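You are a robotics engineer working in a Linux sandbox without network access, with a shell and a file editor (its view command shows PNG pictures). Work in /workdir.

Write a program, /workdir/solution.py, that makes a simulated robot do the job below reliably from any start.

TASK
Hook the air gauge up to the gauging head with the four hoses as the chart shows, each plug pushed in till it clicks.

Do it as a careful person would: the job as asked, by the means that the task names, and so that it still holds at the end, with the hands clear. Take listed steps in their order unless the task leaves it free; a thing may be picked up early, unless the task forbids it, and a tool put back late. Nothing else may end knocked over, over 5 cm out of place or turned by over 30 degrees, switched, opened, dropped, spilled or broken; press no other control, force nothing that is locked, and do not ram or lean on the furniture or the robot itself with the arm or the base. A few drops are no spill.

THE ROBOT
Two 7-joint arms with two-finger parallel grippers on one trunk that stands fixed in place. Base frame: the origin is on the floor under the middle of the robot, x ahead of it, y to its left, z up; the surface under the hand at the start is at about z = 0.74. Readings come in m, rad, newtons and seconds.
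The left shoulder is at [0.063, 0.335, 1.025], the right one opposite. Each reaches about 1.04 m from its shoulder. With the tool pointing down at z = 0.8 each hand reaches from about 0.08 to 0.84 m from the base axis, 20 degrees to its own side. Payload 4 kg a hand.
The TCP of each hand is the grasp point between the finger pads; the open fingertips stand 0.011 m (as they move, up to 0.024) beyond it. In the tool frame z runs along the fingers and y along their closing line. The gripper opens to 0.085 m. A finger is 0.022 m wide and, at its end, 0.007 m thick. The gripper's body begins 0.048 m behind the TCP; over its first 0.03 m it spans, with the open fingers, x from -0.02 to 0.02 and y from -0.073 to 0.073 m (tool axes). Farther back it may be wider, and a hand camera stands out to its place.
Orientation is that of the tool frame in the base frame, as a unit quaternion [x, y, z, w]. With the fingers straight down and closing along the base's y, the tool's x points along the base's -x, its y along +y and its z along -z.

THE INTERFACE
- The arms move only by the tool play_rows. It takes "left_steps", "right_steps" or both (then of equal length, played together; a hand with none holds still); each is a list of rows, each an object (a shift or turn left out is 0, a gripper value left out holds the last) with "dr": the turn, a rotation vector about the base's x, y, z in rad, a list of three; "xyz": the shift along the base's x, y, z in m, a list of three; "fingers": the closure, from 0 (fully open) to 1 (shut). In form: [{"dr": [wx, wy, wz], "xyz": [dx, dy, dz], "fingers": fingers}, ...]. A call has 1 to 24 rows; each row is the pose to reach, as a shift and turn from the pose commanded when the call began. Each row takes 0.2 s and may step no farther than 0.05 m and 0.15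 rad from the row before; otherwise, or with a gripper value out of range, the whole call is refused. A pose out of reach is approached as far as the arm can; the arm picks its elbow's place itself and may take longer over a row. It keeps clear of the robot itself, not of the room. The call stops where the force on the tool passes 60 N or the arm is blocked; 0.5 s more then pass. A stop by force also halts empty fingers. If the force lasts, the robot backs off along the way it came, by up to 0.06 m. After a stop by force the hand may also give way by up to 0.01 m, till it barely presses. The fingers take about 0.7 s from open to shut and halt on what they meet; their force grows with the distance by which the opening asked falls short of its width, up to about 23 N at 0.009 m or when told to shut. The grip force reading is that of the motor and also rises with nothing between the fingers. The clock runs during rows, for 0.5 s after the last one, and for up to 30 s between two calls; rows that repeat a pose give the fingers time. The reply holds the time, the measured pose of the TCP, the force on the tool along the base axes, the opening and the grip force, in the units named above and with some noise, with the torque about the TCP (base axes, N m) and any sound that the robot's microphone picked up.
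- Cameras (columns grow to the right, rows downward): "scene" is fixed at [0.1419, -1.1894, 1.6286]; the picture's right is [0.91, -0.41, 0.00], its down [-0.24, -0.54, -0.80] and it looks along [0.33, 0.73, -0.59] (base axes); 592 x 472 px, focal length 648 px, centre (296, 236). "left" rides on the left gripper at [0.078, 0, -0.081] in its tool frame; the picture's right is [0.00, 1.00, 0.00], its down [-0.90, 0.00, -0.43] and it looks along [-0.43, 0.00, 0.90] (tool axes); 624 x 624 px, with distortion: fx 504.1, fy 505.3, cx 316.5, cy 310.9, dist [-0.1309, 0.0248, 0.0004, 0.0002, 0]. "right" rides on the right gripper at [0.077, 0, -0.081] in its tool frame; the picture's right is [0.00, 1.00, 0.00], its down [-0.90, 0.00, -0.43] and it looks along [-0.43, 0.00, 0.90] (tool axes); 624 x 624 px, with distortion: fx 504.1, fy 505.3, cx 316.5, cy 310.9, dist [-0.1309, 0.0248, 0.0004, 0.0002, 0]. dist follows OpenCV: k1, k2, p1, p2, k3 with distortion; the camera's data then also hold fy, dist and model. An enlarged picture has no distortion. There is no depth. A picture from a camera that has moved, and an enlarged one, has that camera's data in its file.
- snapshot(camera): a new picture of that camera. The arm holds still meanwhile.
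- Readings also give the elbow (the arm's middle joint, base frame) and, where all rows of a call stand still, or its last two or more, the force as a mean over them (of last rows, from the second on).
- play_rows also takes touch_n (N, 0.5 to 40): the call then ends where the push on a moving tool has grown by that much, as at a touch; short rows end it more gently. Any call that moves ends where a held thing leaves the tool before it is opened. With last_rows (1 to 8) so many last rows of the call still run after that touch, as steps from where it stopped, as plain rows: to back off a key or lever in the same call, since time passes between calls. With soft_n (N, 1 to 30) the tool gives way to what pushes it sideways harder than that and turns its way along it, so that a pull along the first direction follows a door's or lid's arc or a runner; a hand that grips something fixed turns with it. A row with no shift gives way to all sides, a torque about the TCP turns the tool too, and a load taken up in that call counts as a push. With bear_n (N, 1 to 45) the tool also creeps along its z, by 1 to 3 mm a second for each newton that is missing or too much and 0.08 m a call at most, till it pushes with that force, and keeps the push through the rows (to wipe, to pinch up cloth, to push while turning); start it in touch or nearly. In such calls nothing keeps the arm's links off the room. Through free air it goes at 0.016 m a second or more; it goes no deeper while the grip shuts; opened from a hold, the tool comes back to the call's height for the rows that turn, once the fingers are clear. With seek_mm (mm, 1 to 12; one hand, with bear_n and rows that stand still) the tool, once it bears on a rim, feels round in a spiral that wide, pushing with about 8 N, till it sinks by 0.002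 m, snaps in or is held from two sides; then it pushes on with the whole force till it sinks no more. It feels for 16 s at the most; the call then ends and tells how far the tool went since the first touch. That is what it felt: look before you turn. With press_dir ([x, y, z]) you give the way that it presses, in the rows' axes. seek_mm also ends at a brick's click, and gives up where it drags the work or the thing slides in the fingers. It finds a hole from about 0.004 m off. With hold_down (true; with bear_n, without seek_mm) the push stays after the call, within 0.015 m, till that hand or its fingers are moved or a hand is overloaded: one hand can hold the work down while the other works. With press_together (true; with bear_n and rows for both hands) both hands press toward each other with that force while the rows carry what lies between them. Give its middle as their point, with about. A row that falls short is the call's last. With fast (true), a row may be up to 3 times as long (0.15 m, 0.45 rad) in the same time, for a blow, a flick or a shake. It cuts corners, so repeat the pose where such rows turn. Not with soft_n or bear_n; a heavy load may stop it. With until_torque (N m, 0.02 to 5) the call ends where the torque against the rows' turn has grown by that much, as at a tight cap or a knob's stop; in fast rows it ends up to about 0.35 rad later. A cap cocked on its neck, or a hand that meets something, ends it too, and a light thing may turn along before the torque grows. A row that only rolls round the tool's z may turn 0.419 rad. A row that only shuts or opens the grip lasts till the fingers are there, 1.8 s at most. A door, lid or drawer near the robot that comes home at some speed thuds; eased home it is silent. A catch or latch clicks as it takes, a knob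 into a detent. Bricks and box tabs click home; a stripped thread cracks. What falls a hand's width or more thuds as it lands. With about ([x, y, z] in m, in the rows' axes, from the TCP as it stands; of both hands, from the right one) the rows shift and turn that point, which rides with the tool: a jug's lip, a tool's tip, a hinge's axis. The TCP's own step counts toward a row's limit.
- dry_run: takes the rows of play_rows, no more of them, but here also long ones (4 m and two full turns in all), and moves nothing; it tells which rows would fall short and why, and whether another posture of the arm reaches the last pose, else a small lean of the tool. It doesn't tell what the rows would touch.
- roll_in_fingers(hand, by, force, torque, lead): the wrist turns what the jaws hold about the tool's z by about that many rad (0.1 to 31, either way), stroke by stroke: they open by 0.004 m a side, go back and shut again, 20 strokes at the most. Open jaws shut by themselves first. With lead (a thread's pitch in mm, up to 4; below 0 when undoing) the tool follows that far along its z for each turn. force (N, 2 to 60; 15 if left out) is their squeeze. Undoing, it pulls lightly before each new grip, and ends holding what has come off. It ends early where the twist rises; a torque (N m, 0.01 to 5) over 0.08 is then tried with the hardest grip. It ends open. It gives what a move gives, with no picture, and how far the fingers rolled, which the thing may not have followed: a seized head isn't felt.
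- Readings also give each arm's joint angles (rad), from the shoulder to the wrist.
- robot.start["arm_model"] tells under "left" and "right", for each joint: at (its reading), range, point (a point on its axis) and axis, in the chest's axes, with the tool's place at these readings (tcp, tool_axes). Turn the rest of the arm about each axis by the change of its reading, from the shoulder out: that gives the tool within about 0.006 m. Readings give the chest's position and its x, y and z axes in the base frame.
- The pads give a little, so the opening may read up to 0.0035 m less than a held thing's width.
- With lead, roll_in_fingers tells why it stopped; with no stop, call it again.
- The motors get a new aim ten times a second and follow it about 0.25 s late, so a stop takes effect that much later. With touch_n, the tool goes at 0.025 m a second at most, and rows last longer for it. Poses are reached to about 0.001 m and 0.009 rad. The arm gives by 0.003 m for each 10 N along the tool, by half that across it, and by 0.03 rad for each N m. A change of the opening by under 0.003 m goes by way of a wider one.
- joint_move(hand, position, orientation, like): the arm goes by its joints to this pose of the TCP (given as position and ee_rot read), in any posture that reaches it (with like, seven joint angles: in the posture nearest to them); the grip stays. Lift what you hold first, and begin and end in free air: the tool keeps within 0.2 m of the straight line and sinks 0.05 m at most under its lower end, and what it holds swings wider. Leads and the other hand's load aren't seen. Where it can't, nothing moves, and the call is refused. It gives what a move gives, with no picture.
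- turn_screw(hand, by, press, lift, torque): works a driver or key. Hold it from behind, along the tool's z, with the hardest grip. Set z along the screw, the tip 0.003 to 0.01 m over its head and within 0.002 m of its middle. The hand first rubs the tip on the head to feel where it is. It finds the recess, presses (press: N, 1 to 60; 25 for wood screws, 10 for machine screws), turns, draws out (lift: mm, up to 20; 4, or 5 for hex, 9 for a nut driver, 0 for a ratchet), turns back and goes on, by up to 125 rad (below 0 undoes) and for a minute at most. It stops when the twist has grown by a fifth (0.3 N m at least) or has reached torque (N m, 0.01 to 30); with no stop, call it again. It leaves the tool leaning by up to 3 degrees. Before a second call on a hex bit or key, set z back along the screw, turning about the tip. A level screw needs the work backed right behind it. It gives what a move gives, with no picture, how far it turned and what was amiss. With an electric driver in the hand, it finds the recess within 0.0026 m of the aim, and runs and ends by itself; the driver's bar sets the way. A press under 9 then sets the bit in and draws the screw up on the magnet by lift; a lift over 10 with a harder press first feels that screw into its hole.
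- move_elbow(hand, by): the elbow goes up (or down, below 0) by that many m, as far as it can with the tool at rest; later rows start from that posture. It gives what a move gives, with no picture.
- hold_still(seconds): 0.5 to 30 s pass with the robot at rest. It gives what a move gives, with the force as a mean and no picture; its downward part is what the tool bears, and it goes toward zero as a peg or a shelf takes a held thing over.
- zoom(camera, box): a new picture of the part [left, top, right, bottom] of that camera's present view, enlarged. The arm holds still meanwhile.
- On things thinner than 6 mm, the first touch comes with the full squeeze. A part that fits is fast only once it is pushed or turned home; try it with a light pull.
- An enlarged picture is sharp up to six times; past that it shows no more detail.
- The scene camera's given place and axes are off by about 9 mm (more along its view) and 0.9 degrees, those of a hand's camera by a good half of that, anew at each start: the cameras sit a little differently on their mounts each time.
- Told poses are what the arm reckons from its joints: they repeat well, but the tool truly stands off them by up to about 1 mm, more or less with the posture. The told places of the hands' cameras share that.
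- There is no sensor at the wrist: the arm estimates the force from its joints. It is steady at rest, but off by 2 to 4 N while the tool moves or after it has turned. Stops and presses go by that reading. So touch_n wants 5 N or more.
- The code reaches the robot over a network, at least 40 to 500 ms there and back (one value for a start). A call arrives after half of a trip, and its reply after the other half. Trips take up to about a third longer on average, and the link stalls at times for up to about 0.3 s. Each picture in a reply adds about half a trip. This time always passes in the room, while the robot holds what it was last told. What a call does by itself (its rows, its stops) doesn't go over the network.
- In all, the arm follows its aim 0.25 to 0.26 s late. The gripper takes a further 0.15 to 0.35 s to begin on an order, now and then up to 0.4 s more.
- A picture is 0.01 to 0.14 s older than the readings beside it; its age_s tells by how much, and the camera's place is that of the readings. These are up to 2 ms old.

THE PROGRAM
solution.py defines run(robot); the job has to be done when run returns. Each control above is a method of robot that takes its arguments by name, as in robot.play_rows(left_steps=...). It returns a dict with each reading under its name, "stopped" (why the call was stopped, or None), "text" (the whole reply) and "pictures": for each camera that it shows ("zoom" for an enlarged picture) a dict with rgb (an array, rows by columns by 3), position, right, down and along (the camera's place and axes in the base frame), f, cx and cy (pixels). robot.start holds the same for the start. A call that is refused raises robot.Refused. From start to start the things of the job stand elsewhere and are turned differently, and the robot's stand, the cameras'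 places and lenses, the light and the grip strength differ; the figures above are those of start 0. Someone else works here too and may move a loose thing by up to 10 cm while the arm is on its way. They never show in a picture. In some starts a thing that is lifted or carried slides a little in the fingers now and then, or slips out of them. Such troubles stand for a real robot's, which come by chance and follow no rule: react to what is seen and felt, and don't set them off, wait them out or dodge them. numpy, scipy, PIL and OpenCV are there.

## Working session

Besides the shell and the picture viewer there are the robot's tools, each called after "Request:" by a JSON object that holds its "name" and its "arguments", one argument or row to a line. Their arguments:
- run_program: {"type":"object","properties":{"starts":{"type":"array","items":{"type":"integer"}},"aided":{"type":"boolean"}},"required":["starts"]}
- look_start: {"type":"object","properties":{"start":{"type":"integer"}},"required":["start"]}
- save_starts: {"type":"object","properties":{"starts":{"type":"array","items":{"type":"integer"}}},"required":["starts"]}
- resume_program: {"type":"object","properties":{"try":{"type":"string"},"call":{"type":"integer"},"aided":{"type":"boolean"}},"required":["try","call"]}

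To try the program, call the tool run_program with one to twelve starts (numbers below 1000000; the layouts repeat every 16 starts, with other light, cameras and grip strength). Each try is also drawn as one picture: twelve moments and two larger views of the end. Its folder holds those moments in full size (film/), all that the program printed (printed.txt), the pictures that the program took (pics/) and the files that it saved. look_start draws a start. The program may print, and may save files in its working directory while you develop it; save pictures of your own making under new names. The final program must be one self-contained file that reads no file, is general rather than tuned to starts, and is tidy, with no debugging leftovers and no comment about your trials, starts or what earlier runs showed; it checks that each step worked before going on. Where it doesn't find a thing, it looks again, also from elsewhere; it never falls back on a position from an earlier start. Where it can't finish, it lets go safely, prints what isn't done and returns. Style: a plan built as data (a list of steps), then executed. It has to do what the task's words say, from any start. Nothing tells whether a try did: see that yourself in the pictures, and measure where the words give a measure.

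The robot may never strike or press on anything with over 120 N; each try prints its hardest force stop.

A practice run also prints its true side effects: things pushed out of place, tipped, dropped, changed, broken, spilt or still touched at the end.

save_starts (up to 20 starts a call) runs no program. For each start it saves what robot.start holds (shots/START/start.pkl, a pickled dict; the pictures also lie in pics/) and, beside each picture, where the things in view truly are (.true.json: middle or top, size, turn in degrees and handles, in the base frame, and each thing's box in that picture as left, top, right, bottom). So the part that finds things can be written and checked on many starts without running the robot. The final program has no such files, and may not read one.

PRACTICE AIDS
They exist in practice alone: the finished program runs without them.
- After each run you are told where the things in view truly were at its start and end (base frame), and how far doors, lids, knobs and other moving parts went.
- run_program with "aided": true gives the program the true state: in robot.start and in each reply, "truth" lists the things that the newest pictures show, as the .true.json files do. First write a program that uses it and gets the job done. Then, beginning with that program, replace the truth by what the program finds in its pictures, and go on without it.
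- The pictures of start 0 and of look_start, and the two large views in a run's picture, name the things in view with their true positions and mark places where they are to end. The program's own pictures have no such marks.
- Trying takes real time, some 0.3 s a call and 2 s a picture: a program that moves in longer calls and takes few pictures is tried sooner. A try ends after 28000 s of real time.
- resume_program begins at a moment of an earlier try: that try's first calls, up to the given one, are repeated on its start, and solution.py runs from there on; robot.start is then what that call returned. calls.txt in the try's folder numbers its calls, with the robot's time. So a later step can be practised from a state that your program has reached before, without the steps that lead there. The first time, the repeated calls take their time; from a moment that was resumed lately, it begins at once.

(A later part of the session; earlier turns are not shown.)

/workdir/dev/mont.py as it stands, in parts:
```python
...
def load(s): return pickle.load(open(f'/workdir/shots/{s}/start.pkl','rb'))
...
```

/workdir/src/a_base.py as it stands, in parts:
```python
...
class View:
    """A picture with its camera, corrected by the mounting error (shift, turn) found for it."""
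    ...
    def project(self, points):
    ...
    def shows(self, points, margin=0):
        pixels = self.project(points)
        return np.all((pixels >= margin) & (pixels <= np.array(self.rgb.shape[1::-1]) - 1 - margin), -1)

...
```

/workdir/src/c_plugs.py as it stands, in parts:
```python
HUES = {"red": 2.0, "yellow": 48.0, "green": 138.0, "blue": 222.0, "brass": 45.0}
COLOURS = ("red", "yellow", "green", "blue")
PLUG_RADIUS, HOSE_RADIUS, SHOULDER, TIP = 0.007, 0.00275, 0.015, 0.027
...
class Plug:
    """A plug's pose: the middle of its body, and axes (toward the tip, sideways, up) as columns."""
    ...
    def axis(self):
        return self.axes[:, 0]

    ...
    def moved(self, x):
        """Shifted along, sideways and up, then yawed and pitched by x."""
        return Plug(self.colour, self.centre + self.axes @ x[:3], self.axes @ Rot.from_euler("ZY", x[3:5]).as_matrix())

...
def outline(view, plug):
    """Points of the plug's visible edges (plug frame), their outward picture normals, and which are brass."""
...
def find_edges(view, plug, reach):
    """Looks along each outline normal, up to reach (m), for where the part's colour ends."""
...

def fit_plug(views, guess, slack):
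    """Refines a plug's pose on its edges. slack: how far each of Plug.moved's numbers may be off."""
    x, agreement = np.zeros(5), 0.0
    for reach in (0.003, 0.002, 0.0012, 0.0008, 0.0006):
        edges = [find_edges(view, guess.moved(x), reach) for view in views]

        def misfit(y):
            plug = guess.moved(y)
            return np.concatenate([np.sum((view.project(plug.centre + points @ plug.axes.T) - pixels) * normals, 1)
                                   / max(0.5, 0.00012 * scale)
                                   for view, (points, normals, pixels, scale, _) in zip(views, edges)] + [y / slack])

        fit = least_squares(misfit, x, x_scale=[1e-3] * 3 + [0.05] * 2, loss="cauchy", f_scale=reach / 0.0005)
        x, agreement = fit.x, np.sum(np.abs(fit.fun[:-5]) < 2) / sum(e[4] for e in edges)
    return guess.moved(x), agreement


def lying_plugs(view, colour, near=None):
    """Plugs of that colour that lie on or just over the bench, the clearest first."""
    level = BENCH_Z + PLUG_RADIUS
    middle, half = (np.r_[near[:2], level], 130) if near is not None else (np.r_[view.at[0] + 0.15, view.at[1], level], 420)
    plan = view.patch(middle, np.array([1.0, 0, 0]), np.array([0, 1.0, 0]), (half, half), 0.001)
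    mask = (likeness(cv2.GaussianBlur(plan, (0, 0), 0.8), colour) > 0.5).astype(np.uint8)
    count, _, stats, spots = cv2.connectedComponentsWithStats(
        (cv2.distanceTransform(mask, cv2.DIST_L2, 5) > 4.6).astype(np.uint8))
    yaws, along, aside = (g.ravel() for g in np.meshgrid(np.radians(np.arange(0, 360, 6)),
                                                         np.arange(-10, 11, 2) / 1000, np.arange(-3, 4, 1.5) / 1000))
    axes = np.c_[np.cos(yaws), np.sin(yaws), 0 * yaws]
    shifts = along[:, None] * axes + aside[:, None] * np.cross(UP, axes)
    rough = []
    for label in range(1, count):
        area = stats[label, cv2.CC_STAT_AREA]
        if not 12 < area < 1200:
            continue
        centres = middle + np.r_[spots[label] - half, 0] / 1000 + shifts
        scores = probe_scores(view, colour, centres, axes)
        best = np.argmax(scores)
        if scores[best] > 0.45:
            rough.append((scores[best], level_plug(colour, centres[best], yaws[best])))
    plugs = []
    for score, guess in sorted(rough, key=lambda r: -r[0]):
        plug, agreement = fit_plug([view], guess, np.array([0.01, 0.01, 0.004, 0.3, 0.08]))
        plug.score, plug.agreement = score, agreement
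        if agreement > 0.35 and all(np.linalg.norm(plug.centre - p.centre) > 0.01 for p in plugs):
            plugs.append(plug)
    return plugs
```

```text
BAD 1 6 cal left yellow [500.1 211.  737.1] [ 9.1  3.  -9.9] -1 1.0 0.73 [578.1 385.3]
BAD 1 7 top left yellow [501.3 197.2 718.4] [ 10.3 -10.8 -28.6] -3 1.0 0.8 [149.  263.5]
BAD 1 7 top left yellow [508.7 264.1 713.5] [ 12.7  -6.9 -33.5] -1 1.0 0.8 [218.7 268.4]
BAD 1 7 top left blue [671.2 293.2 717.5] [ 21.2  -4.8 -29.5] 0 1.0 0.84 [257.  407.9]
BAD 1 7 top left blue [679.4 361.3 715.9] [ 23.4  -0.7 -31.1] 0 1.0 0.82 [318.6 413.1]
miss 1 7 left blue plug [319.3 413.1]
miss 1 7 left blue plug [257.5 408.3]
miss 1 7 left yellow plug [218.4 268.2]
miss 1 7 left yellow plug [149.6 263.6]
BAD 1 8 top left yellow [490.2 200.  731.1] [ -0.8  -8.  -15.9] 13 1.0 0.75 [55.  78.3]
BAD 1 8 top left yellow [495.8 260.9 716.7] [ -0.2 -10.1 -30.3] 0 1.0 0.79 [131.  81.]
BAD 1 8 top left blue [659.4 289.9 719. ] [  9.4  -8.1 -28. ] 0 1.0 0.9 [182.3 261.5]
BAD 1 8 top left blue [666.1 357.7 719.6] [ 10.1  -4.3 -27.4] 0 1.0 0.89 [252.7 267.8]
miss 1 8 left blue plug [253.3 268. ]
miss 1 8 left blue plug [182.5 262.2]
miss 1 8 left yellow plug [130.5  81.3]
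miss 1 8 left yellow plug [55.2 79.1]
BAD 1 9 first right red [ 436.8 -275.2  731. ] [  8.8  -9.2 -16. ] 0 1.0 0.88 [ 45.6 182.6]
BAD 1 9 first right red [ 466.7 -214.6  730.5] [ 10.7  -6.6 -16.5] 0 1.0 0.85 [138.5 214.4]
BAD 1 9 first right green [ 838.8 -467.7  719.4] [287.8  -7.7 -27.6] 66 0.7 0.42 [ 34.5 449.7]
BAD 1 10 cal right red [ 428.6 -268.2  735.8] [  0.6  -2.2 -11.2] -1 1.0 0.89 [141.1 149. ]
BAD 1 10 cal right red [ 457.5 -207.8  736.9] [  1.5   0.2 -10.1] 0 1.0 0.88 [263.3 208.4]
BAD 1 10 cal right green [ 880.6 -395.6  698.4] [331.6   0.4 -48.6] -92 0.7 0.44 [ 94.4 615.7]
BAD 1 11 cal right red [ 429.6 -263.8  738.8] [ 1.6  2.2 -8.2] 1 1.0 0.87 [255.2  84.2]
BAD 1 11 cal right red [ 459.3 -203.6  737.4] [ 3.3  4.4 -9.6] 2 1.0 0.89 [334. 200.]
BAD 1 11 cal right green [ 852.9 -292.2  734.2] [303.9 103.8 -12.8] 79 0.47 0.5 [ 20.2 470.3]
BAD 1 13 cal right red [ 431.1 -273.6  736.9] [  3.1  -7.6 -10.1] -1 1.0 0.9 [103.1 263.7]
BAD 1 13 cal right red [ 460.1 -212.9  737.4] [ 4.1 -4.9 -9.6] -1 1.0 0.88 [218.7 255.1]
BAD 1 14 cal right red [ 431.4 -271.1  738.5] [ 3.4 -5.1 -8.5] -1 1.0 0.88 [155.8 161.4]
BAD 1 14 cal right red [ 459.8 -210.6  739.5] [ 3.8 -2.6 -7.5] 0 1.0 0.89 [271.5 212. ]
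BAD 1 14 cal right green [ 558.1 -409.4  737.2] [  9.1 -13.4  -9.8] -1 1.0 0.87 [ 59.4 312.2]
BAD 1 15 cal right red [ 460.1 -205.5  739. ] [ 4.1  2.5 -8. ] 2 0.99 0.89 [242.3 226.7]
BAD 1 16 top right red [ 434.  -258.2  717.3] [  6.    7.8 -29.7] -4 1.0 0.93 [437.2 181.1]
BAD 1 16 top right red [ 464.9 -194.4  712.4] [  8.9  13.6 -34.6] -3 1.0 0.95 [502.  213.9]
BAD 1 16 top right green [ 565.9 -398.9  710.6] [ 16.9  -2.9 -36.4] 0 1.0 0.9 [284.  314.6]
BAD 1 16 top right green [ 565.8 -467.2  716.1] [ 14.8  -7.2 -30.9] 0 0.9 0.89 [215.  317.9]
miss 1 16 right red plug [501.1 214.3]
miss 1 16 right red plug [436.1 181. ]
miss 1 16 right green plug [283.8 315.7]
miss 1 16 right green plug [214.7 318.4]
BAD 1 17 chart right green [ 559.2 -469.   725.6] [  8.2  -9.  -21.4] -1 0.6 0.75 [103.   22.6]
BAD 1 17 chart right green [ 554.2 -400.1  730.1] [  5.2  -4.1 -16.9] -180 0.55 0.48 [188.   13.1]
BAD 1 18 top right red [ 451.9 -197.   728.8] [ -4.1  11.  -18.2] -178 0.48 0.41 [605.7  10. ]
BAD 1 18 top right green [ 554.6 -462.6  715.2] [  3.6  -2.6 -31.8] 2 0.86 0.94 [274.2 137.1]
BAD 1 18 top right green [ 551.6 -393.8  717.8] [  2.6   2.2 -29.2] 0 0.84 0.93 [355.1 132.6]
BAD 1 18 top right green [ 843.9 -369.1  616.3] [ 294.9   26.9 -130.7] -105 0.46 0.42 [366.6 365.7]
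miss 1 18 right green plug [354.4 133.3]
miss 1 18 right green plug [273.5 137. ]
BAD 2 0 first left red [ 543.9 -182.6  733.9] [ 10.9 -11.6 -13.1] -2 0.6 0.68 [ 12.1 297.2]
BAD 2 0 first left yellow [ 663.1 -230.6  751.7] [ -57.9 -524.6    4.7] 159 0.53 0.52 [  9.9 395.1]
BAD 2 3 cal left yellow [723.7 302.8 742.7] [ 2.7  8.8 -4.3] -163 0.83 0.39 [604.7 340.9]
BAD 2 5 cal left yellow [728.5 308.8 737.2] [ 7.5 14.8 -9.8] -42 1.0 0.59 [537.5 316.2]
BAD 2 5 cal left yellow [759.7 369.5 736.7] [ 11.7  17.5 -10.3] 24 1.0 0.68 [577.6 329.3]
BAD 2 7 top left yellow [743.2 291.1 721.1] [ 22.2  -2.9 -25.9] 0 1.0 0.8 [257.  461.9]
BAD 2 7 top left yellow [772.7 352.5 720.8] [ 24.7   0.5 -26.2] 1 1.0 0.8 [310.4 481.4]
BAD 2 7 top left blue [531.8 475.3 722.1] [  8.8   6.3 -24.9] 0 0.98 0.88 [438.4 293.2]
BAD 2 7 top left blue [547.3 409.2 720.1] [ 10.3   3.2 -26.9] 0 0.97 0.87 [369.  306.6]
miss 2 7 left blue plug [438.5 295. ]
miss 2 7 left blue plug [368.8 308.5]
miss 2 7 left yellow plug [309.7 481.8]
miss 2 7 left yellow plug [256.2 462.6]
BAD 2 8 top left yellow [733.4 287.1 721.7] [ 12.4  -6.9 -25.3] -1 1.0 0.82 [184.9 331.3]
BAD 2 8 top left yellow [762.3 348.5 721.6] [ 14.3  -3.5 -25.4] 0 1.0 0.79 [247.6 357.2]
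BAD 2 8 top left blue [537.5 405.2 721.1] [  0.5  -0.8 -25.9] 0 1.0 0.87 [302.4 124.2]
BAD 2 8 top left blue [523.5 470.9 728.8] [  0.5   1.9 -18.2] -3 1.0 0.85 [382.3 108.4]
miss 2 8 left blue plug [382.7 108.8]
miss 2 8 left blue plug [302.6 126.1]
miss 2 8 left yellow plug [247.1 357.6]
miss 2 8 left yellow plug [184.5 332. ]
BAD 2 9 first right red [ 572.3 -235.1  734.8] [ 12.3  -6.1 -12.2] -1 1.0 0.92 [133.2 327.2]
BAD 2 9 first right red [ 543.5 -174.5  734.8] [ 10.5  -3.5 -12.2] 0 1.0 0.91 [197.4 303.1]
BAD 2 9 first right yellow [693.5 202.2 756.2] [-27.5 -91.8   9.2] -117 0.51 0.38 [588.4 422. ]
BAD 2 9 first right yellow [647.  121.9 786.2] [ -74.  -172.1   39.2] -118 0.5 0.48 [537.7 425. ]
BAD 2 13 cal right red [ 560.8 -232.1  743. ] [ 0.8 -3.1 -4. ] 15 1.0 0.85 [ 97.1 306.3]
BAD 2 13 cal right red [ 532.6 -173.3  742.7] [-0.4 -2.3 -4.3] 12 1.0 0.83 [134.  222.3]
BAD 2 14 cal right red [ 562.4 -234.   740.2] [ 2.4 -5.  -6.8] -4 1.0 0.89 [150.6 178.4]
BAD 2 16 top right red [ 568.9 -219.2  726.1] [  8.9   9.8 -20.9] 1 1.0 0.88 [454.2 335.8]
BAD 2 16 top right red [ 541.  -157.2  723.9] [  8.   13.8 -23.1] 1 1.0 0.9 [519.8 309.2]
BAD 2 16 top right green [ 580.4 -458.9  721.9] [ 12.4  -2.9 -25.1] 0 1.0 0.88 [207.8 342.9]
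BAD 2 16 top right green [ 587.5 -391.2  721.2] [ 12.5   0.8 -25.8] 0 1.0 0.88 [277.2 349.4]
miss 2 16 right red plug [516.3 312. ]
miss 2 16 right red plug [450.9 338. ]
miss 2 16 right green plug [274.4 351.5]
miss 2 16 right green plug [204.9 344.3]
BAD 2 17 chart right red [ 563.9 -223.8  731.9] [  3.9   5.2 -15.1] 1 0.7 0.89 [416.8  33.9]
BAD 2 17 chart right green [ 581.5 -394.7  728. ] [  6.5  -2.7 -19. ] 0 1.0 0.87 [190.9  53.8]
BAD 2 17 chart right green [ 575.  -462.1  727.6] [  7.   -6.1 -19.4] 0 0.9 0.88 [104.3  49.3]
BAD 2 18 top right red [ 559.6 -216.6  726.3] [ -0.4  12.4 -20.7] 1 1.0 0.93 [551.  158.9]
BAD 2 18 top right red [ 530.5 -154.9  725.1] [ -2.5  16.1 -21.9] 2 0.49 0.43 [623.3 128.3]
BAD 2 18 top right green [ 577.7 -387.7  719. ] [  2.7   4.3 -28. ] 0 1.0 0.93 [349.8 172.5]
BAD 2 18 top right green [ 570.8 -456.   718. ] [  2.8  -0.  -29. ] 1 0.95 0.92 [269.3 163.3]
miss 2 18 right red plug [547.4 162.8]
miss 2 18 right green plug [347.1 175.3]
miss 2 18 right green plug [266.4 165.6]
BAD 3 0 first left yellow [643.5 214.2 765.6] [ -0.5 -53.8  18.6] -155 0.47 0.44 [461.8 394.2]
BAD 3 0 first left blue [757.6 395.7 734.6] [ 20.6  14.7 -12.4] 1 1.0 0.86 [588.7 425.2]
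BAD 3 2 cal left yellow [636.2 334.3 744.9] [ 0.2  3.3 -2.1] 12 0.95 0.63 [559.3 401.8]
BAD 3 5 cal left yellow [640.6 336.9 742.4] [ 4.6  5.9 -4.6] 1 1.0 0.73 [577.2 227.8]
BAD 3 5 cal left blue [750.5 394.7 738.4] [13.5 13.7 -8.6] 1 1.0 0.9 [601.4 307.3]
BAD 3 7 top left yellow [648.4 265.5 739.9] [ 4.4 -2.5 -7.1] -1 1.0 0.77 [222.8 404.2]
BAD 3 7 top left yellow [646.  329.9 732.8] [ 10.   -1.1 -14.2] 0 1.0 0.82 [286.  398.5]
BAD 3 7 top left blue [743.2 382.1 739.4] [ 6.2  1.1 -7.6] 1 1.0 0.82 [335.7 474.1]
BAD 3 7 top left blue [770.8 442.2 738. ] [ 7.8  2.2 -9. ] 2 1.0 0.82 [388.  490.8]
miss 3 7 left blue plug [387.5 491.7]
miss 3 7 left blue plug [335.  474.8]
miss 3 7 left yellow plug [286.1 398.4]
miss 3 7 left yellow plug [223.7 404.8]
BAD 3 8 top left yellow [646.4 262.6 735.7] [  2.4  -5.4 -11.3] 18 1.0 0.79 [139.3 252.5]
BAD 3 8 top left yellow [636.3 329.4 741.8] [ 0.3 -1.6 -5.2] 13 1.0 0.7 [210.2 242.8]
BAD 3 8 top left blue [741.3 380.6 737.9] [ 4.3 -0.4 -9.1] 1 1.0 0.87 [273.9 346.6]
BAD 3 8 top left blue [766.4 440.6 739.3] [ 3.4  0.6 -7.7] 2 0.99 0.87 [336.3 369.7]
miss 3 8 left blue plug [335.9 370.9]
miss 3 8 left blue plug [273.4 347.4]
miss 3 8 left yellow plug [210.8 244.3]
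miss 3 8 left yellow plug [140.7 254. ]
BAD 3 9 first right yellow [693.1 209.3 723.7] [ 49.1 -58.7 -23.3] -144 0.52 0.57 [579.8 387.1]
BAD 3 9 first right yellow [670.3 142.1 734. ] [  26.3 -125.9  -13. ] -147 0.47 0.69 [529.6 383.5]
BAD 3 13 cal right green [ 903.5 -425.2  739.3] [297.5  23.8  -7.7] 62 0.7 0.45 [272.1 571.2]
BAD 3 14 cal right red [ 708.1 -386.5  741.8] [ 3.1 -7.5 -5.2] -1 0.92 0.82 [ 63.4 355.9]
BAD 3 14 cal right green [ 611.1 -404.7  735.7] [  6.1 -19.7 -11.3] 179 0.49 0.42 [  3.4 265. ]
BAD 3 16 top right red [ 711.  -379.6  737.3] [ 6.  -0.6 -9.7] 0 1.0 0.84 [294.8 446.3]
BAD 3 16 top right red [ 742.2 -320.7  734.9] [  9.2   1.3 -12.1] 1 1.0 0.85 [348.3 466.1]
BAD 3 16 top right green [ 615.5 -453.9  728.3] [  9.5  -4.9 -18.7] -1 1.0 0.88 [219.4 367. ]
BAD 3 16 top right green [ 612.6 -387.   730.3] [  7.6  -2.  -16.7] -1 1.0 0.88 [285.1 365.6]
miss 3 16 right red plug [347.9 467.5]
miss 3 16 right red plug [294.8 448. ]
miss 3 16 right green plug [285.9 368.1]
miss 3 16 right green plug [220.2 369. ]
BAD 3 17 chart right red [ 710.2 -380.7  738.3] [ 5.2 -1.7 -8.7] 0 1.0 0.85 [225.4 183.1]
BAD 3 17 chart right red [ 739.7 -322.1  737.8] [ 6.7 -0.1 -9.2] 0 1.0 0.84 [288.1 204.5]
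BAD 3 17 chart right yellow [ 969.3 -459.   748.8] [ 325.3 -727.     1.8] -120 0.9 0.4 [197.1 338.8]
BAD 3 17 chart right green [ 611.2 -454.7  734.2] [  5.2  -5.7 -12.8] -2 0.99 0.87 [120.9  90.7]
BAD 3 17 chart right green [ 608.5 -388.1  735.9] [  3.5  -3.1 -11.1] -1 0.99 0.86 [198.6  85. ]
BAD 3 18 top right red [ 709.6 -378.3  733.5] [  4.6   0.7 -13.5] 1 1.0 0.9 [352.7 309.9]
BAD 3 18 top right red [ 741.6 -318.1  728.3] [  8.6   3.9 -18.7] 1 1.0 0.93 [412.6 336.6]
BAD 3 18 top right green [ 608.5 -451.7  729. ] [  2.5  -2.7 -18. ] -1 1.0 0.9 [270.7 202.8]
BAD 3 18 top right green [ 607.4 -384.9  727.1] [  2.4   0.1 -19.9] 0 1.0 0.92 [347.6 200.6]
BAD 3 18 top right green [ 919.8 -349.4  682.2] [314.8  35.6 -64.8] 84 0.5 0.43 [368.2 446.3]
miss 3 18 right red plug [412.6 338.2]
miss 3 18 right red plug [353.1 311.7]
miss 3 18 right green plug [349.  203.4]
miss 3 18 right green plug [272.1 205. ]
BAD 5 2 cal left yellow [504.9 343.  740.4] [ 0.9  9.  -6.6] -33 1.0 0.64 [545.4 382.9]
BAD 5 2 cal left yellow [514.7 394.7 740.5] [ 3.7  9.7 -6.5] -15 0.9 0.59 [576.3 413.9]
BAD 5 3 cal left blue [611.  388.6 747.7] [ 4.  -0.4  0.7] 18 0.62 0.44 [611.8 354.6]
BAD 5 4 cal left yellow [511.  338.6 734.9] [  7.    4.6 -12.1] -2 1.0 0.78 [608.3 138.2]
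BAD 5 5 cal left yellow [505.3 342.1 740.6] [ 1.3  8.1 -6.4] -29 1.0 0.58 [551.7 222.4]
BAD 5 5 cal left yellow [516.7 395.6 739.4] [ 5.7 10.6 -7.6] -2 1.0 0.75 [602.1 226. ]
BAD 5 5 cal left blue [614.5 397.6 741. ] [ 7.5  8.6 -6. ] 2 1.0 0.86 [558.1 326.1]
BAD 5 5 cal left blue [607.9 466.  738.6] [ 9.9 15.  -8.4] 1 0.65 0.67 [617.2 303.2]
BAD 5 7 top left yellow [506.5 333.5 738.8] [ 2.5 -0.5 -8.2] 1 1.0 0.8 [289.3 270.2]
BAD 5 7 top left yellow [515.3 385.2 736.4] [  4.3   0.2 -10.6] 0 1.0 0.79 [346.3 278.3]
BAD 5 7 top left green [943.5 137.8 708.6] [395.5 473.8 -39.4] -23 0.6 0.46 [158.5 558.3]
BAD 5 7 top left blue [615.1 389.5 733.6] [  8.1   0.5 -13.4] 0 1.0 0.87 [347.8 369.8]
BAD 5 7 top left blue [603.2 453.  737. ] [  5.2   2.  -10. ] 1 1.0 0.88 [412.2 361.2]
miss 5 7 left blue plug [412.3 362. ]
miss 5 7 left blue plug [348.3 370.1]
miss 5 7 left yellow plug [346.8 278.3]
miss 5 7 left yellow plug [289.4 270.9]
BAD 5 8 top left yellow [503.4 332.4 737.7] [-0.6 -1.6 -9.3] 4 1.0 0.77 [209.   77.3]
BAD 5 8 top left blue [611.  387.6 728.3] [  4.   -1.4 -18.7] 0 1.0 0.93 [282.6 206.8]
BAD 5 8 top left blue [601.  452.5 728.6] [  3.    1.5 -18.4] 1 0.99 0.93 [357.1 195.7]
miss 5 8 left blue plug [356.9 197.1]
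miss 5 8 left blue plug [282.7 207.6]
miss 5 8 left yellow plug [208.7  78.1]
BAD 5 9 first right red [ 503.  -288.8  730.9] [ 11.  -13.8 -16.1] -1 1.0 0.93 [ 46.9 253.5]
BAD 5 9 first right red [ 470.9 -232.4  732.2] [  8.9  -9.4 -14.8] -1 1.0 0.93 [101.9 219.6]
BAD 5 9 first right green [ 820.4 -277.9  719.7] [272.4  58.1 -28.3] -103 0.68 0.44 [154.3 443.6]
BAD 5 9 first right green [ 564.7 -353.2  729.4] [ 16.7 -17.2 -18.6] 175 0.59 0.54 [  6.3 307. ]
BAD 5 10 cal right green [ 792.2 -285.1  730.3] [244.2  50.9 -17.7] -108 0.64 0.42 [ 92.9 608.7]
BAD 5 11 cal right red [ 465.  -227.4  739.6] [ 3.  -4.4 -7.4] -3 1.0 0.89 [ 37.  118.3]
BAD 5 13 cal right red [ 465.9 -234.5  739.7] [  3.9 -11.5  -7.3] 12 1.0 0.85 [ 81.7 366.7]
BAD 5 13 cal right green [ 797.6 -360.4  734.7] [249.6 -24.4 -13.3] 62 0.7 0.38 [254.6 552.3]
BAD 5 14 cal right red [ 502.5 -297.6  733.8] [ 10.5 -22.6 -13.2] 2 1.0 0.87 [ 42. 238.]
BAD 5 14 cal right red [ 470.1 -240.   734.8] [  8.1 -17.  -12.2] 0 1.0 0.86 [ 83.  208.3]
BAD 5 14 cal right green [ 557.5 -354.5  738.8] [  9.5 -18.5  -9.2] -2 1.0 0.87 [ 17.2 286.8]
BAD 5 16 top right red [ 495.7 -274.6  732.1] [  3.7   0.4 -14.9] 0 1.0 0.92 [403.9 253.6]
BAD 5 16 top right red [ 464.9 -220.3  733.3] [  2.9   2.7 -13.7] 0 1.0 0.91 [466.3 221.6]
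BAD 5 16 top right green [ 553.2 -336.4  733.3] [  5.2  -0.4 -14.7] 0 1.0 0.87 [335.6 311.2]
< truncated lines 196-233 >
...3 238. ]
BAD 6 8 top left blue [643.9 499.  723.1] [  6.9   4.  -23.9] 0 1.0 0.89 [408.2 237.6]
BAD 6 8 top left blue [638.2 566.3 724.4] [  6.2   7.3 -22.6] 0 1.0 0.91 [483.  232.3]
miss 6 8 left blue plug [483.3 232.9]
miss 6 8 left blue plug [408.6 238.2]
miss 6 8 left yellow plug [336.7 239.5]
miss 6 8 left yellow plug [265.9 262.2]
BAD 6 9 first right red [ 727.4 -271.9  722.5] [ 38.4 -14.9 -24.5] 1 1.0 0.85 [140.4 406.4]
BAD 6 9 first right red [ 695.6 -207.6  724.7] [ 32.6  -9.6 -22.3] 1 1.0 0.84 [191.7 391.7]
BAD 6 9 first right green [ 503.6 -207.4  730.3] [ 13.6  -6.4 -16.7] 1 1.0 0.76 [146.4 251.6]
BAD 6 9 first right green [ 497.1 -272.3  734.3] [ 10.1  -7.3 -12.7] 0 1.0 0.85 [ 62.2 249.8]
BAD 6 10 cal right red [ 672.6 -206.5  735. ] [  9.6  -8.5 -12. ] -4 0.9 0.67 [ 34.1 416.6]
BAD 6 12 cal right red [ 673.3 -203.5  742.7] [10.3 -5.5 -4.3] -2 1.0 0.86 [ 55.1 340.9]
BAD 6 14 cal right red [ 704.7 -271.3  736.5] [ 15.7 -14.3 -10.5] -2 1.0 0.92 [ 64.8 329.4]
BAD 6 14 cal right red [ 672.3 -205.4  740.4] [ 9.3 -7.4 -6.6] -13 0.6 0.43 [114.  325.5]
BAD 6 14 cal right green [ 494.1 -211.4  737.2] [  4.1 -10.4  -9.8] -3 1.0 0.74 [38.9 96.3]
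BAD 6 16 top right red [ 711.1 -250.4  720.9] [ 22.1   6.6 -26.1] 0 0.99 0.84 [411.6 435.6]
BAD 6 16 top right red [ 681.7 -189.1  722.9] [ 18.7   8.9 -24.1] 0 0.97 0.81 [469.6 414.4]
BAD 6 16 top right green [ 496.8 -257.6  716.8] [  9.8   7.4 -30.2] 0 0.95 0.85 [421.6 250.4]
BAD 6 16 top right green [ 498.9 -190.   719.6] [  8.9  11.  -27.4] 0 0.9 0.82 [492.7 253.8]
miss 6 16 right red plug [469.9 414.2]
miss 6 16 right red plug [411.4 435.2]
miss 6 16 right green plug [492.  254.3]
miss 6 16 right green plug [420.9 250.8]
BAD 6 17 chart right red [ 706.7 -254.3  725.6] [ 17.7   2.7 -21.4] 0 1.0 0.85 [358.5 170.8]
BAD 6 17 chart right red [ 677.  -193.2  728.1] [ 14.    4.8 -18.9] 0 1.0 0.84 [426.8 147.8]
BAD 6 18 top right red [ 699.5 -247.6  723.8] [ 10.5   9.4 -23.2] 1 1.0 0.9 [490.  292.8]
BAD 6 18 top right red [ 672.4 -185.2  722.3] [  9.4  12.8 -24.7] 1 1.0 0.88 [555.9 266.1]
BAD 6 18 top right green [ 490.1 -195.6  737.6] [ 0.1  5.4 -9.4] -8 1.0 0.87 [588.8  61.2]
BAD 6 18 top right green [ 486.  -255.4  722.2] [ -1.    9.6 -24.8] -4 0.9 0.88 [511.6  52.1]
BAD 6 18 top right green [ 945.2 -242.6  673.5] [455.2 -41.6 -73.5] 93 0.55 0.44 [452.1 453.5]
miss 6 18 right red plug [556.2 266. ]
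miss 6 18 right red plug [489.7 292.6]
miss 6 18 right green plug [588.3  60.5]
miss 6 18 right green plug [511.1  52. ]
BAD 8 0 first left yellow [480.4 279.7 734.6] [  8.4   7.7 -12.4] 1 1.0 0.75 [572.3 237.3]
BAD 8 1 cal left yellow [471.6 274.6 740.7] [-0.4  2.6 -6.3] -15 1.0 0.63 [537.7 217.6]
BAD 8 2 cal left yellow [472.6 280.2 738.6] [ 0.6  8.2 -8.4] -30 1.0 0.59 [523.  321.7]
BAD 8 2 cal left yellow [470.4 350.2 736. ] [  2.4  15.2 -11. ] -7 0.97 0.82 [583. 361.]
BAD 8 5 cal left yellow [474.  279.1 739.2] [ 2.   7.1 -7.8] -37 1.0 0.66 [484.3 187.2]
BAD 8 5 cal left yellow [466.7 344.6 739.9] [-1.3  9.6 -7.1] -17 1.0 0.51 [570.1 172.5]
BAD 8 7 top left yellow [477.9 267.3 727.4] [  5.9  -4.7 -19.6] -2 1.0 0.8 [206.5 239.2]
BAD 8 7 top left yellow [472.3 334.3 729.4] [  4.3  -0.7 -17.6] -1 1.0 0.71 [280.5 233.4]
BAD 8 7 top left green [967.7 120.5 703.6] [318.7 494.5 -43.4] 3 0.63 0.52 [141.9 570.9]
BAD 8 7 top left blue [462.4 446.2 719.3] [  6.4   5.2 -27.7] -1 1.0 0.96 [404.8 219.9]
BAD 8 7 top left blue [484.5 512.  716.7] [  9.5  11.  -30.3] -2 0.98 0.95 [472.1 243.1]
miss 8 7 left blue plug [471.2 243.2]
miss 8 7 left blue plug [404.8 221.2]
miss 8 7 left yellow plug [280.  234.5]
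miss 8 7 left yellow plug [207.  239.4]
BAD 8 8 top left yellow [473.2 267.3 734.4] [  1.2  -4.7 -12.6] -5 0.9 0.68 [113.8  46.2]
BAD 8 8 top left yellow [458.5 332.4 736. ] [ -9.5  -2.6 -11. ] -176 0.75 0.43 [193.4  21.9]
BAD 8 8 top left blue [474.4 503.9 734.5] [ -0.6   2.9 -12.5] -2 0.85 0.9 [415.7  42.7]
BAD 8 8 top left blue [453.4 441.4 736.8] [ -2.6   0.4 -10.2] -179 0.49 0.45 [335.9  12.3]
miss 8 8 left blue plug [415.1  42.4]
miss 8 8 left yellow plug [194.5  33.8]
miss 8 8 left yellow plug [113.7  43.4]
BAD 8 9 first right red [ 525.3 -288.1  729.7] [ 16.3 -11.1 -17.3] 0 1.0 0.89 [ 73.7 281.6]
BAD 8 9 first right red [ 511.1 -219.7  729.6] [ 15.1  -7.7 -17.4] 0 1.0 0.89 [147.8 268.5]
BAD 8 9 first right green [ 678.4 -394.5  725.9] [ 29.4 -20.5 -21.1] 0 0.79 0.68 [ 30.4 384.2]
BAD 8 9 first right green [ 877.8 -484.8  718.3] [ 228.8 -110.8  -28.7] -84 0.62 0.54 [ 30.8 463.3]
BAD 8 10 cal right red [ 499.8 -217.5  735.3] [  3.8  -5.5 -11.7] -2 1.0 0.89 [ 83.9 247.8]
BAD 8 13 cal right red [ 514.4 -286.5  739.4] [ 5.4 -9.5 -7.6] -4 1.0 0.91 [ 59.9 385.1]
BAD 8 13 cal right red [ 502.  -221.5  737.4] [ 6.  -9.5 -9.6] -3 1.0 0.91 [113.7 346.4]
BAD 8 14 cal right red [ 516.2 -285.8  738.8] [ 7.2 -8.8 -8.2] -3 1.0 0.91 [ 59.1 203.3]
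BAD 8 14 cal right red [ 501.9 -218.3  739.1] [ 5.9 -6.3 -7.9] -3 1.0 0.88 [136.4 209.4]
BAD 8 14 cal right green [ 676.1 -401.1  729.9] [ 27.1 -27.1 -17.1] 0 0.82 0.72 [ 16.3 310.3]
BAD 8 15 cal right red [ 501.  -213.3  740.2] [ 5.  -1.3 -6.8] -1 1.0 0.9 [ 44.9 309.9]
BAD 8 16 top right red [ 520.6 -271.3  721. ] [ 11.6   5.7 -26. ] 0 1.0 0.93 [413.  284.2]
BAD 8 16 top right red [ 506.1 -203.3  721.8] [ 10.1   8.7 -25.2] 0 1.0 0.93 [484.3 271.2]
BAD 8 16 top right green [ 673.5 -374.3  715. ] [ 24.5  -0.3 -32. ] -1 0.96 0.87 [307.5 409.5]
BAD 8 16 top right green [ 651.8 -416.   718.4] [ 20.8  -3.  -28.6] -1 0.9 0.86 [268.9 394.8]
miss 8 16 right red plug [484.5 270.7]
miss 8 16 right red plug [412.5 283.3]
miss 8 16 right green plug [306.8 408.9]
miss 8 16 right green plug [268.3 394.1]
BAD 8 17 chart right green [ 646.3 -418.4  725.4] [ 15.3  -5.4 -21.6] -1 0.9 0.86 [191.4 129.1]
BAD 8 17 chart right green [ 666.1 -377.1  724.4] [ 17.1  -3.1 -22.6] -1 0.9 0.85 [239.  145.9]
BAD 8 18 top right red [ 512.1 -267.9  724.6] [  3.1   9.1 -22.4] -6 1.0 0.9 [503.9 103.1]
BAD 8 18 top right red [ 498.1 -201.2  726.9] [  2.1  10.8 -20.1] -10 1.0 0.89 [582.4  90.9]
BAD 8 18 top right green [ 641.5 -411.1  717.1] [ 10.5   1.9 -29.9] 0 1.0 0.94 [331.4 242.8]
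BAD 8 18 top right green [ 660.7 -369.2  717.2] [ 11.7   4.8 -29.8] -1 1.0 0.93 [374.9 262.8]
BAD 8 18 top right green [ 885.9 -316.6  634.8] [ 236.9   57.4 -112.2] 106 0.49 0.44 [398.8 405.4]
miss 8 18 right red plug [581.9  88.2]
miss 8 18 right red plug [502.6 100. ]
miss 8 18 right green plug [373.4 261.9]
miss 8 18 right green plug [330.1 241.8]
BAD 11 0 first left yellow [ 644.4 -225.3  747.4] [  -0.6 -449.3    0.4] 101 0.52 0.55 [ 12.  381.7]
BAD 11 0 first left yellow [ 630.8 -160.5  757.2] [ -14.2 -384.5   10.2] 105 0.46 0.54 [ 64.  382.9]
BAD 11 0 first left yellow [ 651.4 -232.3  743.9] [   6.4 -456.3   -3.1] -76 0.45 0.74 [ 10.1 383. ]
BAD 11 0 first left blue [758.7 365.9 723.6] [ 13.7 -36.1 -23.4] -2 1.0 0.83 [561.4 425.6]
BAD 11 0 first left blue [792.9 435.3 719.2] [ 47.9  33.3 -27.8] -4 0.87 0.85 [602.8 435.8]
BAD 11 1 cal left yellow [650.4 229.7 738. ] [ 5.4  5.7 -9. ] 0 1.0 0.73 [584.  402.8]
BAD 11 5 cal left yellow [615.3 159.1 752.3] [-29.7 -64.9   5.3] -164 0.46 0.46 [442.1 315.5]
BAD 11 5 cal left blue [743.4 367.5 733.2] [ 22.4  24.5 -13.8] -2 1.0 0.89 [599.2 341.4]
BAD 11 7 top left yellow [659.4 215.7 723.8] [ 14.4  -8.3 -23.2] -3 1.0 0.76 [184.8 405.2]
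BAD 11 7 top left yellow [626.1 274.5 723.9] [ 13.1  -4.5 -23.1] -4 1.0 0.79 [236.6 379.5]
BAD 11 7 top left blue [769.9 405.1 719.5] [ 24.9   3.1 -27.5] -1 1.0 0.82 [357.9 480.2]
BAD 11 7 top left blue [745.5 341.9 717.8] [ 24.5  -1.1 -29.2] -1 0.96 0.82 [303.8 463.6]
miss 11 7 left blue plug [357.5 481.4]
miss 11 7 left blue plug [303.7 465.1]
miss 11 7 left yellow plug [236.7 381.2]
miss 11 7 left yellow plug [185.7 407.2]
BAD 11 8 top left yellow [646.3 216.7 733.1] [  1.3  -7.3 -13.9] 21 1.0 0.69 [ 94.9 252.8]
BAD 11 8 top left yellow [614.2 275.2 734.4] [  1.2  -3.8 -12.6] -16 1.0 0.74 [151.8 218.2]
BAD 11 8 top left blue [732.1 338.9 721.7] [ 11.1  -4.1 -25.3] 0 1.0 0.87 [234.1 331. ]
BAD 11 8 top left blue [756.6 401.8 723.8] [ 11.6  -0.2 -23.2] 0 1.0 0.83 [297.8 354. ]
miss 11 8 left blue plug [297.  355.8]
miss 11 8 left blue plug [233.6 333.2]
miss 11 8 left yellow plug [151.5 220.7]
miss 11 8 left yellow plug [ 96.3 256.5]
BAD 11 9 first right red [ 516.4 -265.4  733.1] [ 11.4  -8.4 -13.9] -1 1.0 0.86 [ 83.4 267.6]
BAD 11 9 first right red [ 536.4 -201.4  734.8] [ 10.4  -4.4 -12.2] 0 1.0 0.83 [165.7 287.5]
BAD 11 9 first right yellow [638.6 175.6 738.1] [ -6.4 -48.4  -8.9] -165 0.46 0.56 [578.6 370.2]
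BAD 11 9 first right green [ 757.8 -437.8  721.6] [ 39.8 -29.8 -25.4] 0 0.84 0.73 [ 16.3 417.8]
BAD 11 10 cal right red [ 505.2 -260.5  735.7] [  0.2  -3.5 -11.3] -1 1.0 0.88 [129.5 116.1]
BAD 11 10 cal right red [ 526.8 -197.5  735.2] [  0.8  -0.5 -11.8] 0 1.0 0.9 [258.6 160.8]
BAD 11 11 cal right red [ 505.5 -259.2  737.2] [ 0.5 -2.2 -9.8] -1 1.0 0.87 [153.7  93.6]
BAD 11 11 cal right red [ 527.  -196.5  736.5] [  1.    0.5 -10.5] 0 1.0 0.9 [281.9 154.5]
BAD 11 11 cal right green [ 982.2 -356.6  728.9] [264.2  51.4 -18.1] -67 0.7 0.46 [ 76.6 614.5]
BAD 11 13 cal right red [ 506.7 -263.   739.4] [ 1.7 -6.  -7.6] -2 1.0 0.9 [ 74. 242.]
BAD 11 13 cal right red [ 527.8 -200.3  739.9] [ 1.8 -3.3 -7.1] -1 1.0 0.9 [186.  219.2]
BAD 11 13 cal right green [ 738.5 -433.9  730.8] [ 20.5 -25.9 -16.2] 0 0.7 0.84 [146.3 487.3]
BAD 11 13 cal right green [ 996.2 -374.5  731.3] [278.2  33.5 -15.7] -87 0.65 0.52 [332.4 564.7]
BAD 11 14 cal right red [ 507.4 -261.2  740.5] [ 2.4 -4.2 -6.5] -2 1.0 0.88 [169.5 106.8]
BAD 11 14 cal right green [ 739.  -429.2  733. ] [ 21.  -21.2 -14. ] 0 1.0 0.82 [ 62.4 333.8]
BAD 11 14 cal right green [ 722.8 -495.   733.3] [ 18.8 -24.  -13.7] 0 0.62 0.61 [  4.4 303.5]
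BAD 11 16 top right red [ 517.1 -255.6  720.9] [ 12.1   1.4 -26.1] 0 1.0 0.93 [349.2 306.1]
BAD 11 16 top right red [ 539.4 -191.3  720.2] [ 13.4   5.7 -26.8] 0 1.0 0.94 [415.8 326.8]
BAD 11 16 top right green [ 749.9 -419.   714.4] [ 31.9 -11.  -32.6] 0 0.9 0.79 [205.1 484.6]
BAD 11 16 top right green [ 733.2 -486.1  715.7] [ 29.2 -15.1 -31.3] 0 0.87 0.81 [146.8 473.3]
miss 11 16 right red plug [415.6 327.2]
miss 11 16 right red plug [349.3 306.1]
miss 11 16 right green plug [205.6 485. ]
miss 11 16 right green plug [147.1 473.9]
BAD 11 17 chart right green [ 724.7 -482.7  720.9] [ 20.7 -11.7 -26.1] 0 1.0 0.84 [138.8 184.5]
BAD 11 17 chart right green [ 742.4 -416.7  718.1] [ 24.4  -8.7 -28.9] 0 0.96 0.82 [205.6 194.9]
BAD 11 18 top right green [ 741.3 -416.3  719.5] [ 23.3  -8.3 -27.5] 0 0.99 0.82 [205.6 194.9]
BAD 11 18 top right green [ 725.5 -483.1  720.2] [ 21.5 -12.1 -26.8] 0 0.96 0.84 [138.8 184.5]
miss 11 18 right green plug [205.7 195.4]
miss 11 18 right green plug [138.5 185.1]
BAD 13 0 first left yellow [628.7 341.8 724.7] [ 25.7  20.8 -22.3] 0 1.0 0.81 [579.4 350.8]
BAD 13 0 first left blue [759.7 456.1 698.1] [ 72.7  55.1 -48.9] -2 0.87 0.66 [618.  401.8]
BAD 13 2 cal left blue [708.7 432.5 731.8] [ 21.7  31.5 -15.2] -1 0.97 0.77 [473.8 516.3]
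BAD 13 3 cal left yellow [608.6 319.7 748.1] [ 5.6 -1.3  1.1] 27 0.72 0.35 [606.3 342.8]
BAD 13 5 cal left yellow [616.8 340.3 735.1] [ 13.8  19.3 -11.9] 5 1.0 0.79 [553.  310.4]
BAD 13 5 cal left yellow [636.4 415.5 730.4] [ 20.4  30.5 -16.6] -8 0.96 0.85 [603.5 308.9]
BAD 13 5 cal left blue [704.8 422.5 736. ] [ 17.8  21.5 -11. ] 0 0.92 0.71 [583.5 362.4]
BAD 13 7 top left yellow [619.8 320.2 716.9] [ 16.8  -0.8 -30.1] -1 1.0 0.83 [277.5 364.5]
BAD 13 7 top left yellow [629.1 387.4 723.4] [ 13.1   2.4 -23.6] 0 1.0 0.82 [341.8 375.6]
BAD 13 7 top left blue [702.5 403.8 725. ] [ 15.5   2.8 -22. ] -1 1.0 0.81 [354.9 432.1]
BAD 13 7 top left blue [676.6 466.5 728. ] [ 11.6   5.5 -19. ] 0 0.99 0.81 [413.6 414.6]
miss 13 7 left blue plug [412.5 416.8]
miss 13 7 left blue plug [354.2 433.9]
miss 13 7 left yellow plug [340.8 377.4]
miss 13 7 left yellow plug [275.7 366.1]
BAD 13 8 top left yellow [607.3 316.5 719.7] [  4.3  -4.5 -27.3] 0 1.0 0.82 [200.2 201.2]
BAD 13 8 top left yellow [618.8 384.4 728.6] [  2.8  -0.6 -18.4] -1 1.0 0.75 [275.  215.8]
BAD 13 8 top left blue [693.  400.8 728. ] [  6.   -0.2 -19. ] -1 1.0 0.86 [294.8 292.3]
BAD 13 8 top left blue [669.  463.5 729.1] [  4.    2.5 -17.9] 0 1.0 0.86 [362.1 269.1]
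miss 13 8 left blue plug [361.1 272.1]
miss 13 8 left blue plug [294.1 294.6]
miss 13 8 left yellow plug [274.  218.1]
miss 13 8 left yellow plug [198.2 203.6]
BAD 13 9 first right red [ 706.4 -337.   729.5] [ 27.4 -14.  -17.5] 0 1.0 0.84 [ 75.8 399.3]
BAD 13 9 first right green [ 607.8 -317.2  728. ] [ 22.8 -14.2 -19. ] 0 1.0 0.89 [ 61.4 338.3]
BAD 13 9 first right green [ 650.3 -384.8  730.4] [ 23.3 -15.8 -16.6] -1 0.66 0.77 [ 13.1 366.5]
BAD 13 10 cal right green [ 592.5 -310.2  736.8] [  7.5  -7.2 -10.2] -179 0.48 0.44 [  6.8 399.5]
BAD 13 11 cal right red [ 686.3 -258.6  737.8] [16.3  0.4 -9.2] 0 1.0 0.89 [ 15.1 355.4]
BAD 13 12 cal right red [ 694.5 -329.8  741.5] [15.5 -6.8 -5.5] -1 1.0 0.84 [ 56.2 382. ]
BAD 13 12 cal right green [ 595.1 -308.6  742. ] [10.1 -5.6 -5. ] -3 0.67 0.77 [ 23.7 333.3]
BAD 13 14 cal right green [ 646.2 -387.3  734. ] [ 19.2 -18.3 -13. ] -2 1.0 0.89 [ 48.3 321. ]
BAD 13 14 cal right green [ 598.3 -315.4  736. ] [ 13.3 -12.4 -11. ] -4 0.99 0.89 [ 95.5 302.8]
BAD 13 16 top right red [ 685.7 -252.8  727.4] [ 15.7   6.2 -19.6] 0 1.0 0.83 [412.5 423.6]
BAD 13 16 top right red [ 698.  -320.4  724.3] [ 19.    2.6 -22.7] 0 0.98 0.85 [349.2 430.9]
BAD 13 16 top right green [ 648.3 -369.   717.7] [ 21.3  -0.  -29.3] 0 1.0 0.88 [304.5 389.4]
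BAD 13 16 top right green [ 603.7 -298.5  715.5] [ 18.7   4.5 -31.5] 0 1.0 0.88 [373.8 352.1]
miss 13 16 right red plug [411.2 423.6]
miss 13 16 right red plug [348.7 430.6]
miss 13 16 right green plug [373.7 351.9]
miss 13 16 right green plug [303.9 388.6]
BAD 13 17 chart right red [ 693.5 -324.7  729.7] [ 14.5  -1.7 -17.3] 0 1.0 0.87 [291.4 160.9]
BAD 13 17 chart right red [ 684.  -256.7  729.8] [ 14.    2.3 -17.2] 0 1.0 0.85 [365.3 153.2]
BAD 13 17 chart right green [ 643.5 -373.8  723.8] [ 16.5  -4.8 -23.2] -1 1.0 0.89 [233.1 110.4]
BAD 13 17 chart right green [ 596.  -304.   727.3] [ 11.   -1.  -19.7] -1 1.0 0.88 [313.5  60.5]
BAD 13 18 top right red [ 677.9 -250.   727.6] [  7.9   9.  -19.4] 0 1.0 0.91 [494.1 279.9]
BAD 13 18 top right red [ 688.1 -317.5  726.2] [  9.1   5.5 -20.8] 1 0.98 0.91 [421.8 288.7]
BAD 13 18 top right green [ 637.  -364.6  717. ] [ 10.    4.4 -30. ] 0 1.0 0.91 [373.8 232.5]
BAD 13 18 top right green [ 589.6 -296.2  723.2] [  4.6   6.8 -23.8] 0 1.0 0.91 [455.6 183.2]
miss 13 18 right red plug [492.6 279.9]
miss 13 18 right red plug [421.2 288.5]
miss 13 18 right green plug [455.6 183.3]
miss 13 18 right green plug [373.1 231.5]
40 0.5904736518859863
[[ -5.2  -3.1  -7.2  -3.3  -6.5  52.9  62.7]
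 [ -3.2  -2.4  -6.8  -2.3  -6.   84.9  64.8]
 [  1.9   0.2  -3.9   0.2  -3.2 100.   78.8]
 [  5.    2.9  -1.    3.4   2.5 100.   91.1]
 [  6.5   3.2   1.1   5.8  31.3 100.   93.3]]
```

```bash
cd /workdir; python3 - <<'E'
s=open('src/c_plugs.py').read()
old=s[s.index('def fit_plug'):s.index('def lying_plugs')]
new='''def fit_plug(views, guess, slack):
    """Refines a plug's pose on its edges. slack: how far each of Plug.moved's numbers may be off."""
    x, agreement = np.zeros(6), 0.0
    for reach in (0.002, 0.0015, 0.001, 0.0008, 0.0006):
        edges = [find_edges(view, guess.moved(x), reach) for view in views]

        def misfit(y):
            plug, inset = guess.moved(y), y[5] + EDGE_INSET
            return np.concatenate([(np.sum((view.project(plug.centre + points @ plug.axes.T) - pixels) * normals, 1)
                                    - inset) / max(0.5, 0.00012 * scale)
                                   for view, (points, normals, pixels, scale, _) in zip(views, edges)]
                                  + [y / np.r_[slack, 0.2]])

        def loss(z):
            robust = np.arange(len(z)) < len(z) - 6
            return np.where(robust, [np.log1p(z), 1 / (1 + z), -1 / (1 + z) ** 2], [z, 1 + 0 * z, 0 * z])

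        fit = least_squares(misfit, x, x_scale=[1e-3] * 3 + [0.05] * 2 + [1], loss=loss, f_scale=reach / 0.0005)
        x, agreement = fit.x, np.sum(np.abs(fit.fun[:-6]) < 2) / sum(e[4] for e in edges)
    plug = guess.moved(x)
    plug.inset = x[5] + EDGE_INSET
    return plug, agreement


'''
s=s.replace(old,new).replace("COLOURS = (","EDGE_INSET = 0.4  # pixels by which blur draws a coloured edge inward\nCOLOURS = (")
s=s.replace("np.array([0.01, 0.01, 0.004, 0.3, 0.08])","np.array([0.01, 0.01, 0.001, 0.1, 0.02])")
open('src/c_plugs.py','w').write(s)
E
cat > dev/ov.py <<'E'
def overlay(v,p,size=260,half=0.04):
    c=v.project(p.centre); r=half*v.focal[0]/np.linalg.norm(p.centre-v.at); k=size/(2*r)
    M=np.array([[k,0,size/2-k*c[0]],[0,k,size/2-k*c[1]]]); im=cv2.warpAffine(np.clip(v.rgb*1.2,0,255).astype(np.uint8),M,(size,size),flags=cv2.INTER_CUBIC)
    pts=outline(v,p)[0]
    for q in v.project(p.centre+pts@p.axes.T)*k+M[:,2]: cv2.circle(im,(int(q[0]*16),int(q[1]*16)),10,(255,0,255),-1,cv2.LINE_AA,4)
    for q in find_edges(v,p,0.0008)[2]*k+M[:,2]: cv2.circle(im,(int(q[0]*16),int(q[1]*16)),8,(0,255,255),-1,cv2.LINE_AA,4)
    return im
def sheet(ims,cols,name='dev/a.png'):
    ims=list(ims)
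    while len(ims)%cols: ims.append(np.zeros_like(ims[0]))
    cv2.imwrite(name,np.vstack([np.hstack(ims[i:i+cols]) for i in range(0,len(ims),cols)])[:,:,::-1])
E
cat > dev/t_plug.py <<'E'
import pickle,time,glob
exec(open('src/a_base.py').read()+open('src/b_ports.py').read()+open('src/c_plugs.py').read()+open('dev/ov.py').read())
np.set_printoptions(suppress=True,linewidth=200,precision=1)
cal=pickle.load(open('dev/cal.pkl','rb')); E=[]; bad=[]; false=[]; miss=0
for s in [1,2,3,5,6,8,11,13]:
    log=pickle.load(open(f'runs/005_start{s}/log.pkl','rb'))
    T={(t['name'],tuple(t['centre'])):t for e in log for t in e[2]['truth'] if 'plug' in t['name']}
    for k,(tag,h,r,last) in enumerate(log):
        v=View(r['pictures'][h],*cal[s,h][:2]); t0=time.time(); hit=set()
        for c in COLOURS:
            for p in lying_plugs(v,c):
                if not v.shows(p.centre+np.outer([-0.04,0.04],p.axis),2).all(): continue
                key=min((k for k in T if k[0].startswith(c)),key=lambda k:np.linalg.norm(k[1]-p.centre)); t=T[key]
                e=(p.centre-t['centre'])*1000; dy=(np.degrees(p.yaw)-(t['yaw']+90 if t['yaw']<0 else t['yaw']-90)+180)%360-180
                if np.linalg.norm(e)>20: false.append((p.score,p.agreement,p.centre[0]))
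                elif np.linalg.norm(e)>6 or abs(dy)>6: bad.append(overlay(v,p))
                else: E.append(np.r_[p.axes.T@e,dy,np.degrees(np.arcsin(p.axis[2])),p.score*100,p.agreement*100,p.inset]); hit.add(key)
        if tag=='top':
            for t in r['truth']:
                if 'plug' in t['name'] and (t['name'],tuple(t['centre'])) not in hit and v.shows(t['centre'],60): miss+=1
E=np.array(E); print(len(E),'bad',len(bad),'miss',miss,'false',len(false)); print(np.percentile(E,[0,5,50,95,100],axis=0)); print((np.array(sorted(false)[::-1][:8])*100).T)
if bad: sheet(bad[::max(1,len(bad)//10)][:10],5)
E
python3 dev/t_plug.py | head -20
```

```text
258 bad 11 miss 3 false 16
[[ -5.8  -4.8  -2.3  -5.6  -5.6  70.   36.1   0.1]
 [ -3.4  -1.3  -1.4  -2.7  -4.2  90.2  54.9   0.2]
 [ -0.6   0.1  -0.4   0.1  -2.4 100.   81.5   0.4]
 [  1.6   1.8   0.4   2.3   1.2 100.   91.    0.5]
 [  3.5   3.9   1.    4.9   2.9 100.   94.    0.7]]
[[90.  87.2 84.3 70.  69.7 68.2 66.1 65.7]
 [38.7 44.1 36.4 45.  38.4 44.1 52.8 51.5]
 [97.2 81.3 79.6 88.7 77.3 77.1 85.  85.9]]
```

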